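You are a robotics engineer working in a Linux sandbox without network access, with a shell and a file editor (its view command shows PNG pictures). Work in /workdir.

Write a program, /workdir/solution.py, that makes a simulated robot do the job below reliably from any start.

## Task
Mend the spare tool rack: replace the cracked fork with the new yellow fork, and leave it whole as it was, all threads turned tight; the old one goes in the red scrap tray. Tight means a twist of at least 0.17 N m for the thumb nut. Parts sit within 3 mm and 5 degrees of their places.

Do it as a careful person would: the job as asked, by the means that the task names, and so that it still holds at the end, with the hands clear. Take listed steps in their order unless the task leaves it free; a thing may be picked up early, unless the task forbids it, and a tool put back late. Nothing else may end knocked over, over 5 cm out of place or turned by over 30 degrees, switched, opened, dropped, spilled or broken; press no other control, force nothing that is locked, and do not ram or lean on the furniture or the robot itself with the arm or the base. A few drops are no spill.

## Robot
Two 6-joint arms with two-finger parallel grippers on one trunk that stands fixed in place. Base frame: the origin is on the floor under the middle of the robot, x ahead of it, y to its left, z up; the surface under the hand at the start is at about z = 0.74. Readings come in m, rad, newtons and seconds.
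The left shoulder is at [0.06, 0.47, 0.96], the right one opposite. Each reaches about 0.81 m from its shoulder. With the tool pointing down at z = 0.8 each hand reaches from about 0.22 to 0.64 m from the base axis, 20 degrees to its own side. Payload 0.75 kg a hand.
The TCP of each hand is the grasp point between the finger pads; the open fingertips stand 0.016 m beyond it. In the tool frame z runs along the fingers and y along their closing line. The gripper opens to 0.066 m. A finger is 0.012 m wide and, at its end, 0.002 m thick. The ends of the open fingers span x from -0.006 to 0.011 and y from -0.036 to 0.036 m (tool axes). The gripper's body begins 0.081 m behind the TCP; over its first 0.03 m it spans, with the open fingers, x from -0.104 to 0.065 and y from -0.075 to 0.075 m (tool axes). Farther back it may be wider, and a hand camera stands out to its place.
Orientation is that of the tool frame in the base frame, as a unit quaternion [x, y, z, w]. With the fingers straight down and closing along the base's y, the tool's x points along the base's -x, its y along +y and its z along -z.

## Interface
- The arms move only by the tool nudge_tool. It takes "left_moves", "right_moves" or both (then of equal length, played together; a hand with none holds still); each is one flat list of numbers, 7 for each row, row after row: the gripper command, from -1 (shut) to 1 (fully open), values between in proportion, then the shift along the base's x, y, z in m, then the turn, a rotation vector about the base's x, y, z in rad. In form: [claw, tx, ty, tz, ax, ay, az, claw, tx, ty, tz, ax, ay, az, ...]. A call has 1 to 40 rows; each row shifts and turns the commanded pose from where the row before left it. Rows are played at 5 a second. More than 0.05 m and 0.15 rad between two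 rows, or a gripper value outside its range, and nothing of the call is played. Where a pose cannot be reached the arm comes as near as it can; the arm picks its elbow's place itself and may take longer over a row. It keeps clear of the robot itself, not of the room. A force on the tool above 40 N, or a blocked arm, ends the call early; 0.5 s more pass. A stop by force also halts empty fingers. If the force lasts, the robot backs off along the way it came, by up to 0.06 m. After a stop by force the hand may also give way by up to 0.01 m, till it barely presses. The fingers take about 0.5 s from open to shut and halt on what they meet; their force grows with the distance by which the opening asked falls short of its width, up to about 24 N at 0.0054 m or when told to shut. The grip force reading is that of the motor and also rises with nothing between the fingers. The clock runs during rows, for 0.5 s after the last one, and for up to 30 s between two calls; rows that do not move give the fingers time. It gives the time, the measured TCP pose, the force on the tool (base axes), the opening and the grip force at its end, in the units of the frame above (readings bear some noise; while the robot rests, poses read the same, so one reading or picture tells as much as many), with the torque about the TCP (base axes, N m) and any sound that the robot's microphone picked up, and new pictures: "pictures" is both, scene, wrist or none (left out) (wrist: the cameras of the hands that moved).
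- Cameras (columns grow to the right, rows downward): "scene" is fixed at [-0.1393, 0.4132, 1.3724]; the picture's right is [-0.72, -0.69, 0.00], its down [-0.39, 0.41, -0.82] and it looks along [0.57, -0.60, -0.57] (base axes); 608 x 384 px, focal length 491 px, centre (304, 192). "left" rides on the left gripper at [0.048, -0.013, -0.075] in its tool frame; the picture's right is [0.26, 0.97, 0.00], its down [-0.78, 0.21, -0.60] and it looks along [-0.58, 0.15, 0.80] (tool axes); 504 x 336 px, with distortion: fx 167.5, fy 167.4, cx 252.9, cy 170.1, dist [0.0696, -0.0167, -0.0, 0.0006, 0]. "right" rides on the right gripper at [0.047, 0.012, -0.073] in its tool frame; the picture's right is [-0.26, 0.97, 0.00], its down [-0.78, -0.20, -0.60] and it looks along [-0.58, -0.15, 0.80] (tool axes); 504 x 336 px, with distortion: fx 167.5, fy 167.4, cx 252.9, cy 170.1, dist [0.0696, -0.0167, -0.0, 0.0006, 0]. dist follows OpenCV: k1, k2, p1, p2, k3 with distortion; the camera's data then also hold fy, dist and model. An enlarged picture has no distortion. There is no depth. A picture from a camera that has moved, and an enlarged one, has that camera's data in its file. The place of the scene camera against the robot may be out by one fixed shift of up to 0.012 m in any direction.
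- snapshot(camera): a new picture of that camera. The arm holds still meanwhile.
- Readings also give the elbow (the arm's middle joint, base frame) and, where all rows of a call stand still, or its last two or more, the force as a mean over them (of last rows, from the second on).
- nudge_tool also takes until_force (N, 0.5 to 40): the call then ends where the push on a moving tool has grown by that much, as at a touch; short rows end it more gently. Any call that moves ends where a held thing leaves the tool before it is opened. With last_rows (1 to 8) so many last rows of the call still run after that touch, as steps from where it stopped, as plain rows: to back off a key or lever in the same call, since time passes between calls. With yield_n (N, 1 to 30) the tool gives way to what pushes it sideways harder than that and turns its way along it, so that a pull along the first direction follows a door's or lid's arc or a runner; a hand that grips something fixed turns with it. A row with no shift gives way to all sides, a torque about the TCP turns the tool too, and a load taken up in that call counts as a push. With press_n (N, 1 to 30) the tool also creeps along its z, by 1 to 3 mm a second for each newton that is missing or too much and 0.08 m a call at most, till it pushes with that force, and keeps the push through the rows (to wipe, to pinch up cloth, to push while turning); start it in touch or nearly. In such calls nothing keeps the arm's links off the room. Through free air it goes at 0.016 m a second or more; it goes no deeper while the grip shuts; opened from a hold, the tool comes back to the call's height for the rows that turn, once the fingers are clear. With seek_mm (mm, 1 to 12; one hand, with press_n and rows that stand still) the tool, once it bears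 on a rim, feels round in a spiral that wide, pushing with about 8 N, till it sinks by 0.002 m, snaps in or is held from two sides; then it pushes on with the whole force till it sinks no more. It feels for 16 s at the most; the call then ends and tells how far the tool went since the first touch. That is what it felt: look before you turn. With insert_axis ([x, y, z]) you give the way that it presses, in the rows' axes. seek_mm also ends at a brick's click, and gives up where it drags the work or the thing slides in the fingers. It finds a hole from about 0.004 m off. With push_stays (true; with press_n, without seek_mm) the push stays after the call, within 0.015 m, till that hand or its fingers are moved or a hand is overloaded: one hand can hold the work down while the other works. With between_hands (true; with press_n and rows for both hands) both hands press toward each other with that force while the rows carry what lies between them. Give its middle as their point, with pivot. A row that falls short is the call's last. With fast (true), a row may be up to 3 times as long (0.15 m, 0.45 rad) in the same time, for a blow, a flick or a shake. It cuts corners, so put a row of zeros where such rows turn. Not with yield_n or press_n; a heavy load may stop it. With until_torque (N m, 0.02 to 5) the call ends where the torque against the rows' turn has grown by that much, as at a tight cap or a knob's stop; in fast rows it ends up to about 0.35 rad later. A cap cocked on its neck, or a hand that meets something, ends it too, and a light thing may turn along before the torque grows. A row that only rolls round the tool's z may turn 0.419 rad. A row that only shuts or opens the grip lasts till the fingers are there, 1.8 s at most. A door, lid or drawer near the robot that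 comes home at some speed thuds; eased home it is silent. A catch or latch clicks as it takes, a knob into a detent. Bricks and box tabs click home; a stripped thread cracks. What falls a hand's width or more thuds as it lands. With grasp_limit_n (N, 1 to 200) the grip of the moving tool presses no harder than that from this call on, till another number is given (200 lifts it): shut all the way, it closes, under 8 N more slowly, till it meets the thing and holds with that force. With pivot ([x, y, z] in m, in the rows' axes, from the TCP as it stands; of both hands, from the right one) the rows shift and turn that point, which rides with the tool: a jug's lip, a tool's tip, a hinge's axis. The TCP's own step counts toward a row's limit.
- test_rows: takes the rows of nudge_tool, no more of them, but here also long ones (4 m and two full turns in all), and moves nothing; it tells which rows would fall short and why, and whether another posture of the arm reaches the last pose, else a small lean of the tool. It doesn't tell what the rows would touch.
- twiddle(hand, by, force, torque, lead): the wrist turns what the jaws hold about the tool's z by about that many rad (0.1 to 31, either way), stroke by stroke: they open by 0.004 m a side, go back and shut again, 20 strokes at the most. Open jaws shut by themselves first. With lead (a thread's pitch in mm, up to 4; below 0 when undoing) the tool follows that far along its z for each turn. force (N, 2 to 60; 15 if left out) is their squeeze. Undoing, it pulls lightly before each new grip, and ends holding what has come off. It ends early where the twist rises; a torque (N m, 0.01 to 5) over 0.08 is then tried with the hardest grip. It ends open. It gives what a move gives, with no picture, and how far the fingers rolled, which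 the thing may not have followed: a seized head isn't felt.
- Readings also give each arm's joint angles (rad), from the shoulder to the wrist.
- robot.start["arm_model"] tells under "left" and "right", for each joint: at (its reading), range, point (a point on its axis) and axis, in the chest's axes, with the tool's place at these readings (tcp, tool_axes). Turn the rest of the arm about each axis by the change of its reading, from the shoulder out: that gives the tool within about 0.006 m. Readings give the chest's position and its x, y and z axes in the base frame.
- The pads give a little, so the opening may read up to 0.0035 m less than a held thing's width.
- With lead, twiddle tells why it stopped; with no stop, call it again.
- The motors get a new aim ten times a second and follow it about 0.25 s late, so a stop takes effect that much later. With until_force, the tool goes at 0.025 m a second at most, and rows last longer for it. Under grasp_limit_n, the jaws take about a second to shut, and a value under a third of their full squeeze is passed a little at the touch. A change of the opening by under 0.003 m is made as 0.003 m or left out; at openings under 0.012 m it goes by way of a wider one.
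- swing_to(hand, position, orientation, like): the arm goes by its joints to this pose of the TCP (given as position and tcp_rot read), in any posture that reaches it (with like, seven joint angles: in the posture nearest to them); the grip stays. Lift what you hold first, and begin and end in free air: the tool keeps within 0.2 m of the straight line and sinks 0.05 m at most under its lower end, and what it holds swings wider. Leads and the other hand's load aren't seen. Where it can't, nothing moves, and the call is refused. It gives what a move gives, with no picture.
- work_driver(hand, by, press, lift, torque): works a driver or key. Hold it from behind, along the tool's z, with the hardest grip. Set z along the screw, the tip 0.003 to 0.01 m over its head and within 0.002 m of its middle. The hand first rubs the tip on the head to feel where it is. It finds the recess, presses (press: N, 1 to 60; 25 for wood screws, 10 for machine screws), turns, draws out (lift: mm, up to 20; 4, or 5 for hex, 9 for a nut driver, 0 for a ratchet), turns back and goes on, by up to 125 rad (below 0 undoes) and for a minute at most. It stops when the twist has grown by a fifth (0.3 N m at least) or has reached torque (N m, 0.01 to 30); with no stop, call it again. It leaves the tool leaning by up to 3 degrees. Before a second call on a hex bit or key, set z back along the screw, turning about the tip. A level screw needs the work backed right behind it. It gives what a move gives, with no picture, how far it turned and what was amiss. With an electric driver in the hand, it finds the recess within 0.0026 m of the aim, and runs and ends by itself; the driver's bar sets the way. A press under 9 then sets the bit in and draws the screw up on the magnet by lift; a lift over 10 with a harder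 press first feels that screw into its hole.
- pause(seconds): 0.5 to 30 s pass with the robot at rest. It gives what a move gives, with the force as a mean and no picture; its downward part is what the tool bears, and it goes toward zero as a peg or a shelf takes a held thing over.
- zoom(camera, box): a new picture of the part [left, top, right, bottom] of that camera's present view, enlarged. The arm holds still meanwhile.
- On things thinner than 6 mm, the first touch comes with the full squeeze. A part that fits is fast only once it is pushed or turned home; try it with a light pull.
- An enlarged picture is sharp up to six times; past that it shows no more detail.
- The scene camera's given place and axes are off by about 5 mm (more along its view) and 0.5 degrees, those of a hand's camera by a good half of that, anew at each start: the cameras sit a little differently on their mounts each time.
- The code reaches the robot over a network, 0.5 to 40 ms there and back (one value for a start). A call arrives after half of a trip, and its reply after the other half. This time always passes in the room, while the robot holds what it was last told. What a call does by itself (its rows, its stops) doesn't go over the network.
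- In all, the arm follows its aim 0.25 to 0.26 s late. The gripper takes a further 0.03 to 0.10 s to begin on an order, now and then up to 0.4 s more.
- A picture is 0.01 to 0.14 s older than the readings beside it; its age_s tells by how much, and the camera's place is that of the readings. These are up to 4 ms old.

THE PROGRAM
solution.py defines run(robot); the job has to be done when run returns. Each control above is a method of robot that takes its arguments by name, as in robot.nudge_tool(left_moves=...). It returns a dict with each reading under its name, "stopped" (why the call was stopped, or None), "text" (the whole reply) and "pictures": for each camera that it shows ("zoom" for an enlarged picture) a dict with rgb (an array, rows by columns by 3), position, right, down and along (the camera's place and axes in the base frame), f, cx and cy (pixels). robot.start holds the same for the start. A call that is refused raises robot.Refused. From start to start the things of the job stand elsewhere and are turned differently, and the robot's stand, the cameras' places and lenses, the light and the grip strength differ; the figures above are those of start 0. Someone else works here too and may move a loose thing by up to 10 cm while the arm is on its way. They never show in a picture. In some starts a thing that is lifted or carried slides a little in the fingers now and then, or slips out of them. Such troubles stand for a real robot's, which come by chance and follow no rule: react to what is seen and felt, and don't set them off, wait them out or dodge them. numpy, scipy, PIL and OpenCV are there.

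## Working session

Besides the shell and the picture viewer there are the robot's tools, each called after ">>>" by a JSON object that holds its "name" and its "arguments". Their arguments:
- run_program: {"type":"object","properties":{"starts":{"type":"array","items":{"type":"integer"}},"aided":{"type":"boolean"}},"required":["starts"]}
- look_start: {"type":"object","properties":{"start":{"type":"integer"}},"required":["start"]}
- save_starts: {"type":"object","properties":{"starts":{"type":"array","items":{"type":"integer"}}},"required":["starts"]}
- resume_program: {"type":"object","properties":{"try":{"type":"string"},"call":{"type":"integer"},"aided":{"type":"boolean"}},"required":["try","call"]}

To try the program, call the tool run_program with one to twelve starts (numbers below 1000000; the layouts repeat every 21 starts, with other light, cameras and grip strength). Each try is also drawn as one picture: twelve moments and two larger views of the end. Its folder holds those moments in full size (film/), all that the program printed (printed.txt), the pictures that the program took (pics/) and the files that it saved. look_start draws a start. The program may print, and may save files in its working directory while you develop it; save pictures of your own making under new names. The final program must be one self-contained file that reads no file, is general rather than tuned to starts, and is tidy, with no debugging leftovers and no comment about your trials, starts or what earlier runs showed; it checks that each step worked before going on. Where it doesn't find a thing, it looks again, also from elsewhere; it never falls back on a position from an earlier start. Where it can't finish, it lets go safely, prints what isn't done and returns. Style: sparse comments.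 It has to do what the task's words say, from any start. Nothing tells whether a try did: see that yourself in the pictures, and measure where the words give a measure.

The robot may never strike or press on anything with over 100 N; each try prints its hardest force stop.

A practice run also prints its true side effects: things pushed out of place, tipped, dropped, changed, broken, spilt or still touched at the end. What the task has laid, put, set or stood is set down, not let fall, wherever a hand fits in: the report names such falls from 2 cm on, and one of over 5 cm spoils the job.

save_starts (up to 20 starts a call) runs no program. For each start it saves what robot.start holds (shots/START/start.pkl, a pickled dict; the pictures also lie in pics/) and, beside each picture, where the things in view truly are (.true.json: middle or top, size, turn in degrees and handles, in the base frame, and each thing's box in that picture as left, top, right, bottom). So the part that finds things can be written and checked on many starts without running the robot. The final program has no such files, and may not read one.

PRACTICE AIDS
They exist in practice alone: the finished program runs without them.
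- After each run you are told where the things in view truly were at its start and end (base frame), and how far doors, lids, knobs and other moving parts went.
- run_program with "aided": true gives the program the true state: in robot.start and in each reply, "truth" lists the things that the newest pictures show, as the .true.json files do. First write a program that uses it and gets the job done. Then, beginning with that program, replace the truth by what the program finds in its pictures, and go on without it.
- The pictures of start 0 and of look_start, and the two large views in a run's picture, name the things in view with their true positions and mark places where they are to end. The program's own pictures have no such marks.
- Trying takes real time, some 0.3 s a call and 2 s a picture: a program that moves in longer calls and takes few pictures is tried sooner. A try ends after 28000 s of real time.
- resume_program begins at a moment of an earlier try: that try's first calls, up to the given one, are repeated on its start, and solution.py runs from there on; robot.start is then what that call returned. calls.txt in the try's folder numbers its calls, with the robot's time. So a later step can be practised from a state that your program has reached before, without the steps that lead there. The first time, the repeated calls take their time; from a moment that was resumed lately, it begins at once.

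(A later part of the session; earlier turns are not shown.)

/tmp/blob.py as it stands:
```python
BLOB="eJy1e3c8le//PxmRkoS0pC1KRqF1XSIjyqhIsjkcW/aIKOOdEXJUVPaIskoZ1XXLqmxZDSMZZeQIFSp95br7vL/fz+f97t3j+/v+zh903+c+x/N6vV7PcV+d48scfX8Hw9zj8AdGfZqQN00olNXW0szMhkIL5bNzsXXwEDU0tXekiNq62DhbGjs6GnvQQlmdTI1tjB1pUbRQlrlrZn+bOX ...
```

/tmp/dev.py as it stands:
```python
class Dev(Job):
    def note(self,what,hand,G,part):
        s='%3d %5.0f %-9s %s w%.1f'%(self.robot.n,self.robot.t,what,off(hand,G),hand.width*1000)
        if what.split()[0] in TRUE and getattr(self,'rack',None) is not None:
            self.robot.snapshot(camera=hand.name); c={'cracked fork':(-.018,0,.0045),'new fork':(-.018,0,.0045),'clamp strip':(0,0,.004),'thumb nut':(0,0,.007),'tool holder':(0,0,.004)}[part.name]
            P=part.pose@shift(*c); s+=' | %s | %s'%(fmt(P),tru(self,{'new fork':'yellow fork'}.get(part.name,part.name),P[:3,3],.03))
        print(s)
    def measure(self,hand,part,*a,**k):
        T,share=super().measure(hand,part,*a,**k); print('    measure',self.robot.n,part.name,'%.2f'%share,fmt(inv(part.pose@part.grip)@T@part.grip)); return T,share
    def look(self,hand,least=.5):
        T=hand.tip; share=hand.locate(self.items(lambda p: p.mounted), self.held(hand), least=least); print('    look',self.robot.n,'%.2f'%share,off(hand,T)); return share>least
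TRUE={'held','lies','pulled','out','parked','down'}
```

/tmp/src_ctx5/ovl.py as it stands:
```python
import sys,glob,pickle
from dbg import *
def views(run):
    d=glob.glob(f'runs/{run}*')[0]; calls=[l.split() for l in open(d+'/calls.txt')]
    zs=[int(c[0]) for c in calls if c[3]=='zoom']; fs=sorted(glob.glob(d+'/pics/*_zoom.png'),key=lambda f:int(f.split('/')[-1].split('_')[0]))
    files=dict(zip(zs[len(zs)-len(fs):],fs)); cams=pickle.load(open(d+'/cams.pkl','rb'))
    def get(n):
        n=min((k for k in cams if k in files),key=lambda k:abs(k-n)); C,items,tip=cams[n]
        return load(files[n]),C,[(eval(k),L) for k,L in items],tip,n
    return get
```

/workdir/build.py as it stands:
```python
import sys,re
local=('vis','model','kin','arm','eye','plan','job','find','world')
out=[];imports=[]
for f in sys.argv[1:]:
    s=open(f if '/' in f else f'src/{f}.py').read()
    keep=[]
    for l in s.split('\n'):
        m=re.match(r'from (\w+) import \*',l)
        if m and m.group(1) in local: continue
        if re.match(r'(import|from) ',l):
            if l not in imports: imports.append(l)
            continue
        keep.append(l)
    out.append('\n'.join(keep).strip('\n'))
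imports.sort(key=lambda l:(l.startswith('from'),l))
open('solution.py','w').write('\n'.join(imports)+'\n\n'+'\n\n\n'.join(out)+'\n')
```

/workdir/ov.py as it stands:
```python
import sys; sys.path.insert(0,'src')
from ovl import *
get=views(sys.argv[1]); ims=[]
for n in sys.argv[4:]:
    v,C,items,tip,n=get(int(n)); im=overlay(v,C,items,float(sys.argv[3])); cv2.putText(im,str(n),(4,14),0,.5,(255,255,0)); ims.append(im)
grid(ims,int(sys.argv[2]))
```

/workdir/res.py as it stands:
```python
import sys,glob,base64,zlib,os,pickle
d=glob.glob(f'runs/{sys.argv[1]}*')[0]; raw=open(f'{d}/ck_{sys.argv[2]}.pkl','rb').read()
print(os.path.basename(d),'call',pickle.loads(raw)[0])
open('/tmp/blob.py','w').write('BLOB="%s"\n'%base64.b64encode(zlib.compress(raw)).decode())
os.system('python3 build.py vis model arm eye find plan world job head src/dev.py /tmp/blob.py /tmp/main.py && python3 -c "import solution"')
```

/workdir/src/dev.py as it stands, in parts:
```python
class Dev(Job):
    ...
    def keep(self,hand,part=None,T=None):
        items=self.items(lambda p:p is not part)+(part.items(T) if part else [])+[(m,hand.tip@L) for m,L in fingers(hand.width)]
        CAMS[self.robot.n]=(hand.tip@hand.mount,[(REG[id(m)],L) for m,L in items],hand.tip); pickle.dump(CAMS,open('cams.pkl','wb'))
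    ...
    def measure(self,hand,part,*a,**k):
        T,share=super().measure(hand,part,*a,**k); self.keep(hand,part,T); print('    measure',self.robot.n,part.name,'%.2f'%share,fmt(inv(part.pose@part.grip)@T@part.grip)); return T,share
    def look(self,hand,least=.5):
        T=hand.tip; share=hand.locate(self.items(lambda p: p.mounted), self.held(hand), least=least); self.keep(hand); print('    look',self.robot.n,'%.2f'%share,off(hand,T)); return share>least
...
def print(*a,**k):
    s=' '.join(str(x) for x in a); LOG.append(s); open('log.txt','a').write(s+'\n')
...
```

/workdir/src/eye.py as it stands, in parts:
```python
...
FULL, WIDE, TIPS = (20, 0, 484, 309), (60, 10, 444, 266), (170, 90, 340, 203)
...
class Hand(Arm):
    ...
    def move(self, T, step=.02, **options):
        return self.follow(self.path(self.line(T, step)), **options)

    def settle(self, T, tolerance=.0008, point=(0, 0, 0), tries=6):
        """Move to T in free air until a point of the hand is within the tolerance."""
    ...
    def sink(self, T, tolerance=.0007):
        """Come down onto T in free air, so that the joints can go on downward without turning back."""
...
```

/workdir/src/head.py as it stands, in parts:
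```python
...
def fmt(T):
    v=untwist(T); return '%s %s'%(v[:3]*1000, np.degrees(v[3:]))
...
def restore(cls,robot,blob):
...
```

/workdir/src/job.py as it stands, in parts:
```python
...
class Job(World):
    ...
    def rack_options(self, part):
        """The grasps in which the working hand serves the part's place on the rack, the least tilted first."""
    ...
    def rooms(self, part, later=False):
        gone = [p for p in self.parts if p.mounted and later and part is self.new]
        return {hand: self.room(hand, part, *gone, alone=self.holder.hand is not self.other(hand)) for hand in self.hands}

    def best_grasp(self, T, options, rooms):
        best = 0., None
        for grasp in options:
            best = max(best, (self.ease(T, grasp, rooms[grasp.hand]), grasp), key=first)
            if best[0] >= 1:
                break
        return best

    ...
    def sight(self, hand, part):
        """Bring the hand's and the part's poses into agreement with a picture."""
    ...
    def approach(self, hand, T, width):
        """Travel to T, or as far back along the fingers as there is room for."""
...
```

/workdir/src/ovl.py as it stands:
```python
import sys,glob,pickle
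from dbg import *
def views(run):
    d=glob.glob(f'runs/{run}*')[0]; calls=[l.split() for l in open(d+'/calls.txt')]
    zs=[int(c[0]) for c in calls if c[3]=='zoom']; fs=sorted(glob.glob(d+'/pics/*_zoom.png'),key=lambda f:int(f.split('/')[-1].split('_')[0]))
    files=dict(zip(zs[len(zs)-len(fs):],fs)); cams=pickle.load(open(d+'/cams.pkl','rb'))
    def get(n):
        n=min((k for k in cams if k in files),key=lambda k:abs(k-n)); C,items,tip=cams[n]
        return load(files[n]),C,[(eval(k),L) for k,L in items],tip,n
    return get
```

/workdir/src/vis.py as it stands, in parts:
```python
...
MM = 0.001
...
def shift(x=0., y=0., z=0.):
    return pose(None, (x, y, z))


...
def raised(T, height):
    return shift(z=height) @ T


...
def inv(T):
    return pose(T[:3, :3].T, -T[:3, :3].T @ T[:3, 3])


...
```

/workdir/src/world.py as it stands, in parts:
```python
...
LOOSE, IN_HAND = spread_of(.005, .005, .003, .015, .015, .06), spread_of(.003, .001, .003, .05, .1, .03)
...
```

```bash
cd /workdir && cat > /tmp/main.py <<'EOF'
def main(robot):
    w=restore(Dev,robot,BLOB); h=w.worker; part=w.new
    grasp=w.best_grasp(part.T,w.rack_options(part),w.rooms(part))[1]; hover=part.height+.005-grasp.T[2,3]
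    for k,dy in enumerate((0,1,-1,2,-2,0)):
        for back in (.06,.025,0)[min(k,1):]:
            G=raised(part.T@grasp.T,hover)@shift(z=-back)
            if back: w.approach(h,G,grasp.opening)
            else: h.settle(G,.001)
            w.sight(h,part)
        G=part.T@grasp.T@shift(y=dy*MM)
        h.sink(raised(G,hover-.001)); a=fmt(inv(part.T@grasp.T)@h.tip); h.move(G,.003)
        print('PROBE',dy,w.robot.n,a,fmt(inv(part.T@grasp.T)@h.tip),h.torque@h.read[:3,0],np.round(h.q,2).tolist())
        T,share=w.measure(h,part,LOOSE); 
        if k==0:
            h.look(TIPS); w.keep(h,part,T)
        h.move(raised(h.tip,.02),.005)
    print('DONE')
EOF
python3 res.py 045_start124 314_mount_new
```

```text
045_start124 call 314
```

>>> {"name": "resume_program", "arguments": {"try": "045_start124", "call": 314, "aided": false}}

```text
start 124: the program ran to its end; ended at 992 s after 104 calls; force stops 0; side effects: spare holder is still touched; picture: runs/046_start124/film.png
truly, at the start (base frame, m): yellow fork middle [0.447, 0.162, 0.849], turned 90.0 degrees; clamp strip middle [0.465, 0.162, 0.858], turned -90.0 degrees; spare tool holder middle [0.408, 0.162, 0.849], turned -90.0 degrees; yellow fork middle [0.473, 0.316, 0.744], turned -90.0 degrees; clamp strip middle [0.465, 0.053, 0.858], turned -90.0 degrees; spare tool holder middle [0.408, 0.053, 0.849], turned -90.0 degrees; yellow fork middle [0.447, -0.055, 0.849], turned 90.0 degrees; clamp strip middle [0.465, -0.055, 0.858], turned -90.0 degrees; spare tool holder middle [0.408, -0.055, 0.849], turned -90.0 degrees; thumb nut middle [0.465, 0.184, 0.869], turned -90.0 degrees; thumb nut middle [0.465, 0.14, 0.869], turned -90.0 degrees; thumb nut middle [0.465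, 0.075, 0.869], turned -90.0 degrees; thumb nut middle [0.465, 0.031, 0.869], turned -90.0 degrees; thumb nut middle [0.465, -0.033, 0.869], turned -90.0 degrees; thumb nut middle [0.465, -0.077, 0.869], turned -90.0 degrees; cracked fork middle [0.447, 0.053, 0.849], turned 90.0 degrees
truly, at the end (base frame, m): yellow fork middle [0.447, 0.162, 0.849], turned 90.0 degrees; clamp strip middle [0.465, 0.162, 0.858], turned -90.0 degrees; spare tool holder middle [0.408, 0.162, 0.849], turned -90.0 degrees; yellow fork middle [0.477, 0.314, 0.744], turned -90.0 degrees; clamp strip middle [0.304, 0.069, 0.744], turned -130.0 degrees; spare tool holder middle [0.296, -0.348, 0.869], turned -88.0 degrees; yellow fork middle [0.447, -0.055, 0.849], turned 90.0 degrees; clamp strip middle [0.465, -0.055, 0.858], turned -90.0 degrees; spare tool holder middle [0.408, -0.055, 0.849], turned -90.0 degrees; thumb nut middle [0.465, 0.184, 0.869], turned -90.0 degrees; thumb nut middle [0.465, 0.14, 0.869], turned -90.0 degrees; thumb nut middle [0.284, 0.129, 0.747], turned 73.0 degrees; thumb nut middle [0.304, 0.191, 0.747], turned 42.0 degrees; thumb nut middle [0.465, -0.033, 0.869], turned -90.0 degrees; thumb nut middle [0.465, -0.077, 0.869], turned -90.0 degrees; cracked fork middle [0.285, -0.03, 0.744], turned -90.0 degrees
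DONE | cpu 7
```

```bash
cd /workdir && grep -A1 PROBE runs/046*/log.txt | grep -v "^--" | awk '{$1=$1};1' | cut -c1-170; n=$(grep -m1 PROBE runs/046*/log.txt | awk '{print $3+2}'); python3 ov.py 046 1 3 $n
```

```text
PROBE 0 338 [-2.4 -0.6 -8.2] [ 0.1 -0.2 -0.2] [ 0.1 -0.1 -5. ] [ 0.1 0.3 -0.1] -0.11215457536273912 [0.34, 0.68, 1.59, 0.07, 1.06, -2.85]
measure 339 new fork 0.95 [-1.8 0.4 -0.2] [-0.2 -0.4 -0.2]
PROBE 1 350 [-1.4 1.3 -8.6] [0.1 0. 0. ] [ 0.8 1. -0.7] [-0.1 0.4 -0.2] 0.18540237792866218 [0.34, 0.69, 1.58, 0.07, 1.06, -2.85]
measure 351 new fork 0.92 [0.6 0.2 0.1] [-0. -0. -0.1]
PROBE -1 361 [-1.4 -1. -8.9] [-0.1 0. -0.1] [ 0.1 -0.9 -5.3] [-0.2 0.4 -0.1] -0.16604681208070465 [0.33, 0.68, 1.58, 0.07, 1.07, -2.86]
measure 362 new fork 0.92 [ 0.5 0. -0. ] [-0. -0. -0.]
PROBE 2 381 [-1.3 1.8 -9. ] [-0. 0.2 -0.2] [0.8 2. 0.4] [-0. 0.3 -0.3] 0.15255659107859468 [0.34, 0.7, 1.58, 0.07, 1.06, -2.85]
measure 382 new fork 0.96 [0. 0. 0.2] [-0.2 -0.5 0. ]
PROBE -2 398 [-1.8 -2.1 -8. ] [0.1 0.1 0.2] [ 0.6 -1.3 -5.3] [-0.1 0.4 0.2] -0.06734281914627684 [0.33, 0.68, 1.58, 0.07, 1.07, -2.87]
measure 399 new fork 0.95 [-0.4 0.4 0.1] [0. 0. 0.]
PROBE 0 416 [-2.7 0.6 -9.2] [ 0. -0.1 -0.2] [-0.6 1.3 -5. ] [-0.1 -0.1 -0.3] -0.1374474959612278 [0.34, 0.69, 1.57, 0.08, 1.08, -2.85]
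measure 417 new fork 0.94 [-1. 0.4 -0.3] [ 0. -0. -0.]
```

View /workdir/pics/a.png

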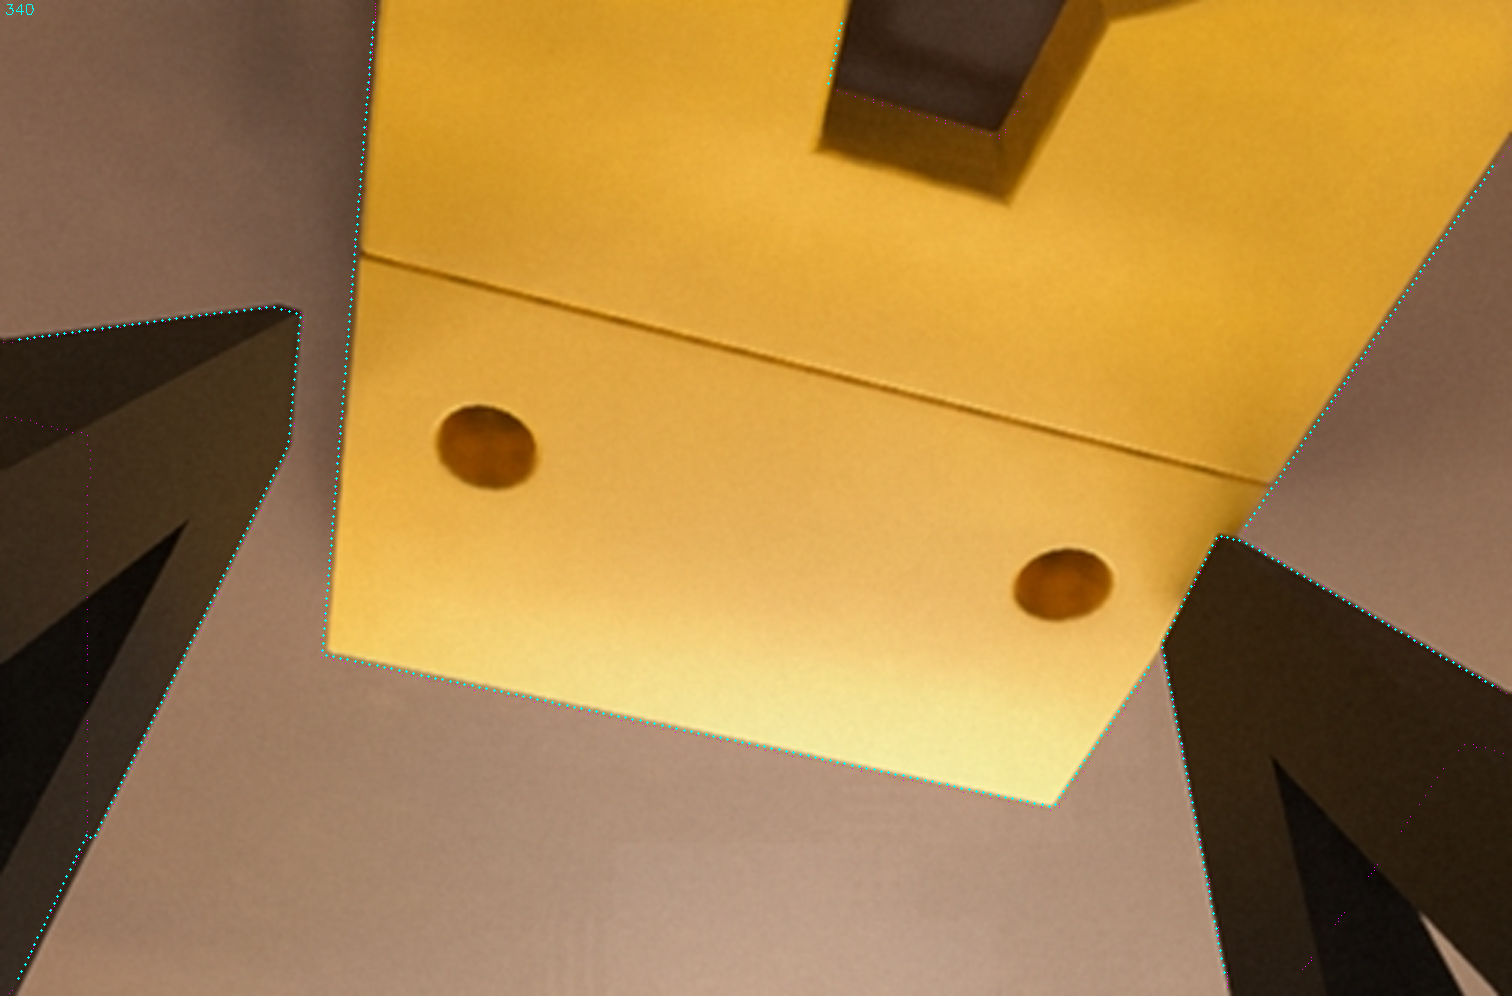

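```bash
cd /workdir && ls && wc -l src/*.py && cat /tmp/mcnut.txt | tail -30
```

```text
build.py
downs.py
logsum.py
mk.sh
mont.py
ov.py
pic.py
pics
pushes.py
rect.py
res.py
runs
servo.py
shots
solution.py
src
start0
sub.py
truths.txt
twists.py
   150 src/arm.py
    26 src/dbg.py
    41 src/dev.py
   137 src/eye.py
    74 src/find.py
    48 src/head.py
   941 src/job.py
    30 src/kin.py
    11 src/main.py
     6 src/main_dev.py
    20 src/main_tip.py
    26 src/mock.py
    64 src/model.py
    10 src/ovl.py
   107 src/plan.py
    63 src/sim.py
   278 src/vis.py
   322 src/world.py
  2354 total
20 lie 1 ok [-149.2   83.6 -105. ] [  0.    0.  108.5] cpu 2 worst 15 l:thumb (-165,159) l:thumb
20 lie 2 ok [ -84.7  125.2 -105. ] [0. 0. 2.] cpu 6 worst 10 l:thumb (-146,178) l:thumb (-165,159) l:thumb
20 lie 2 ok [-118.8   62.3 -105. ] [ 0.   0.  53.8] cpu 9 worst 7 l:thumb (-146,178) l:thumb (-165,159) l:thumb
the thumb nut lies out of reach
the thumb nut lies out of reach
the thumb nut lies out of reach
the thumb nut lies out of reach
the thumb nut lies out of reach
the thumb nut lies out of reach
the thumb nut lies out of reach
the thumb nut lies out of reach
the thumb nut lies out of reach
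the thumb nut lies out of reach
the thumb nut lies out of reach
the thumb nut lies out of reach
the thumb nut lies out of reach
the thumb nut lies out of reach
the thumb nut lies out of reach
the thumb nut lies out of reach
the thumb nut lies out of reach
the thumb nut lies out of reach
the thumb nut lies out of reach
the thumb nut lies out of reach
the thumb nut lies out of reach
the thumb nut lies out of reach
the thumb nut lies out of reach
the thumb nut lies out of reach
the thumb nut lies out of reach
the thumb nut lies out of reach
the thumb nut lies out of reach
```

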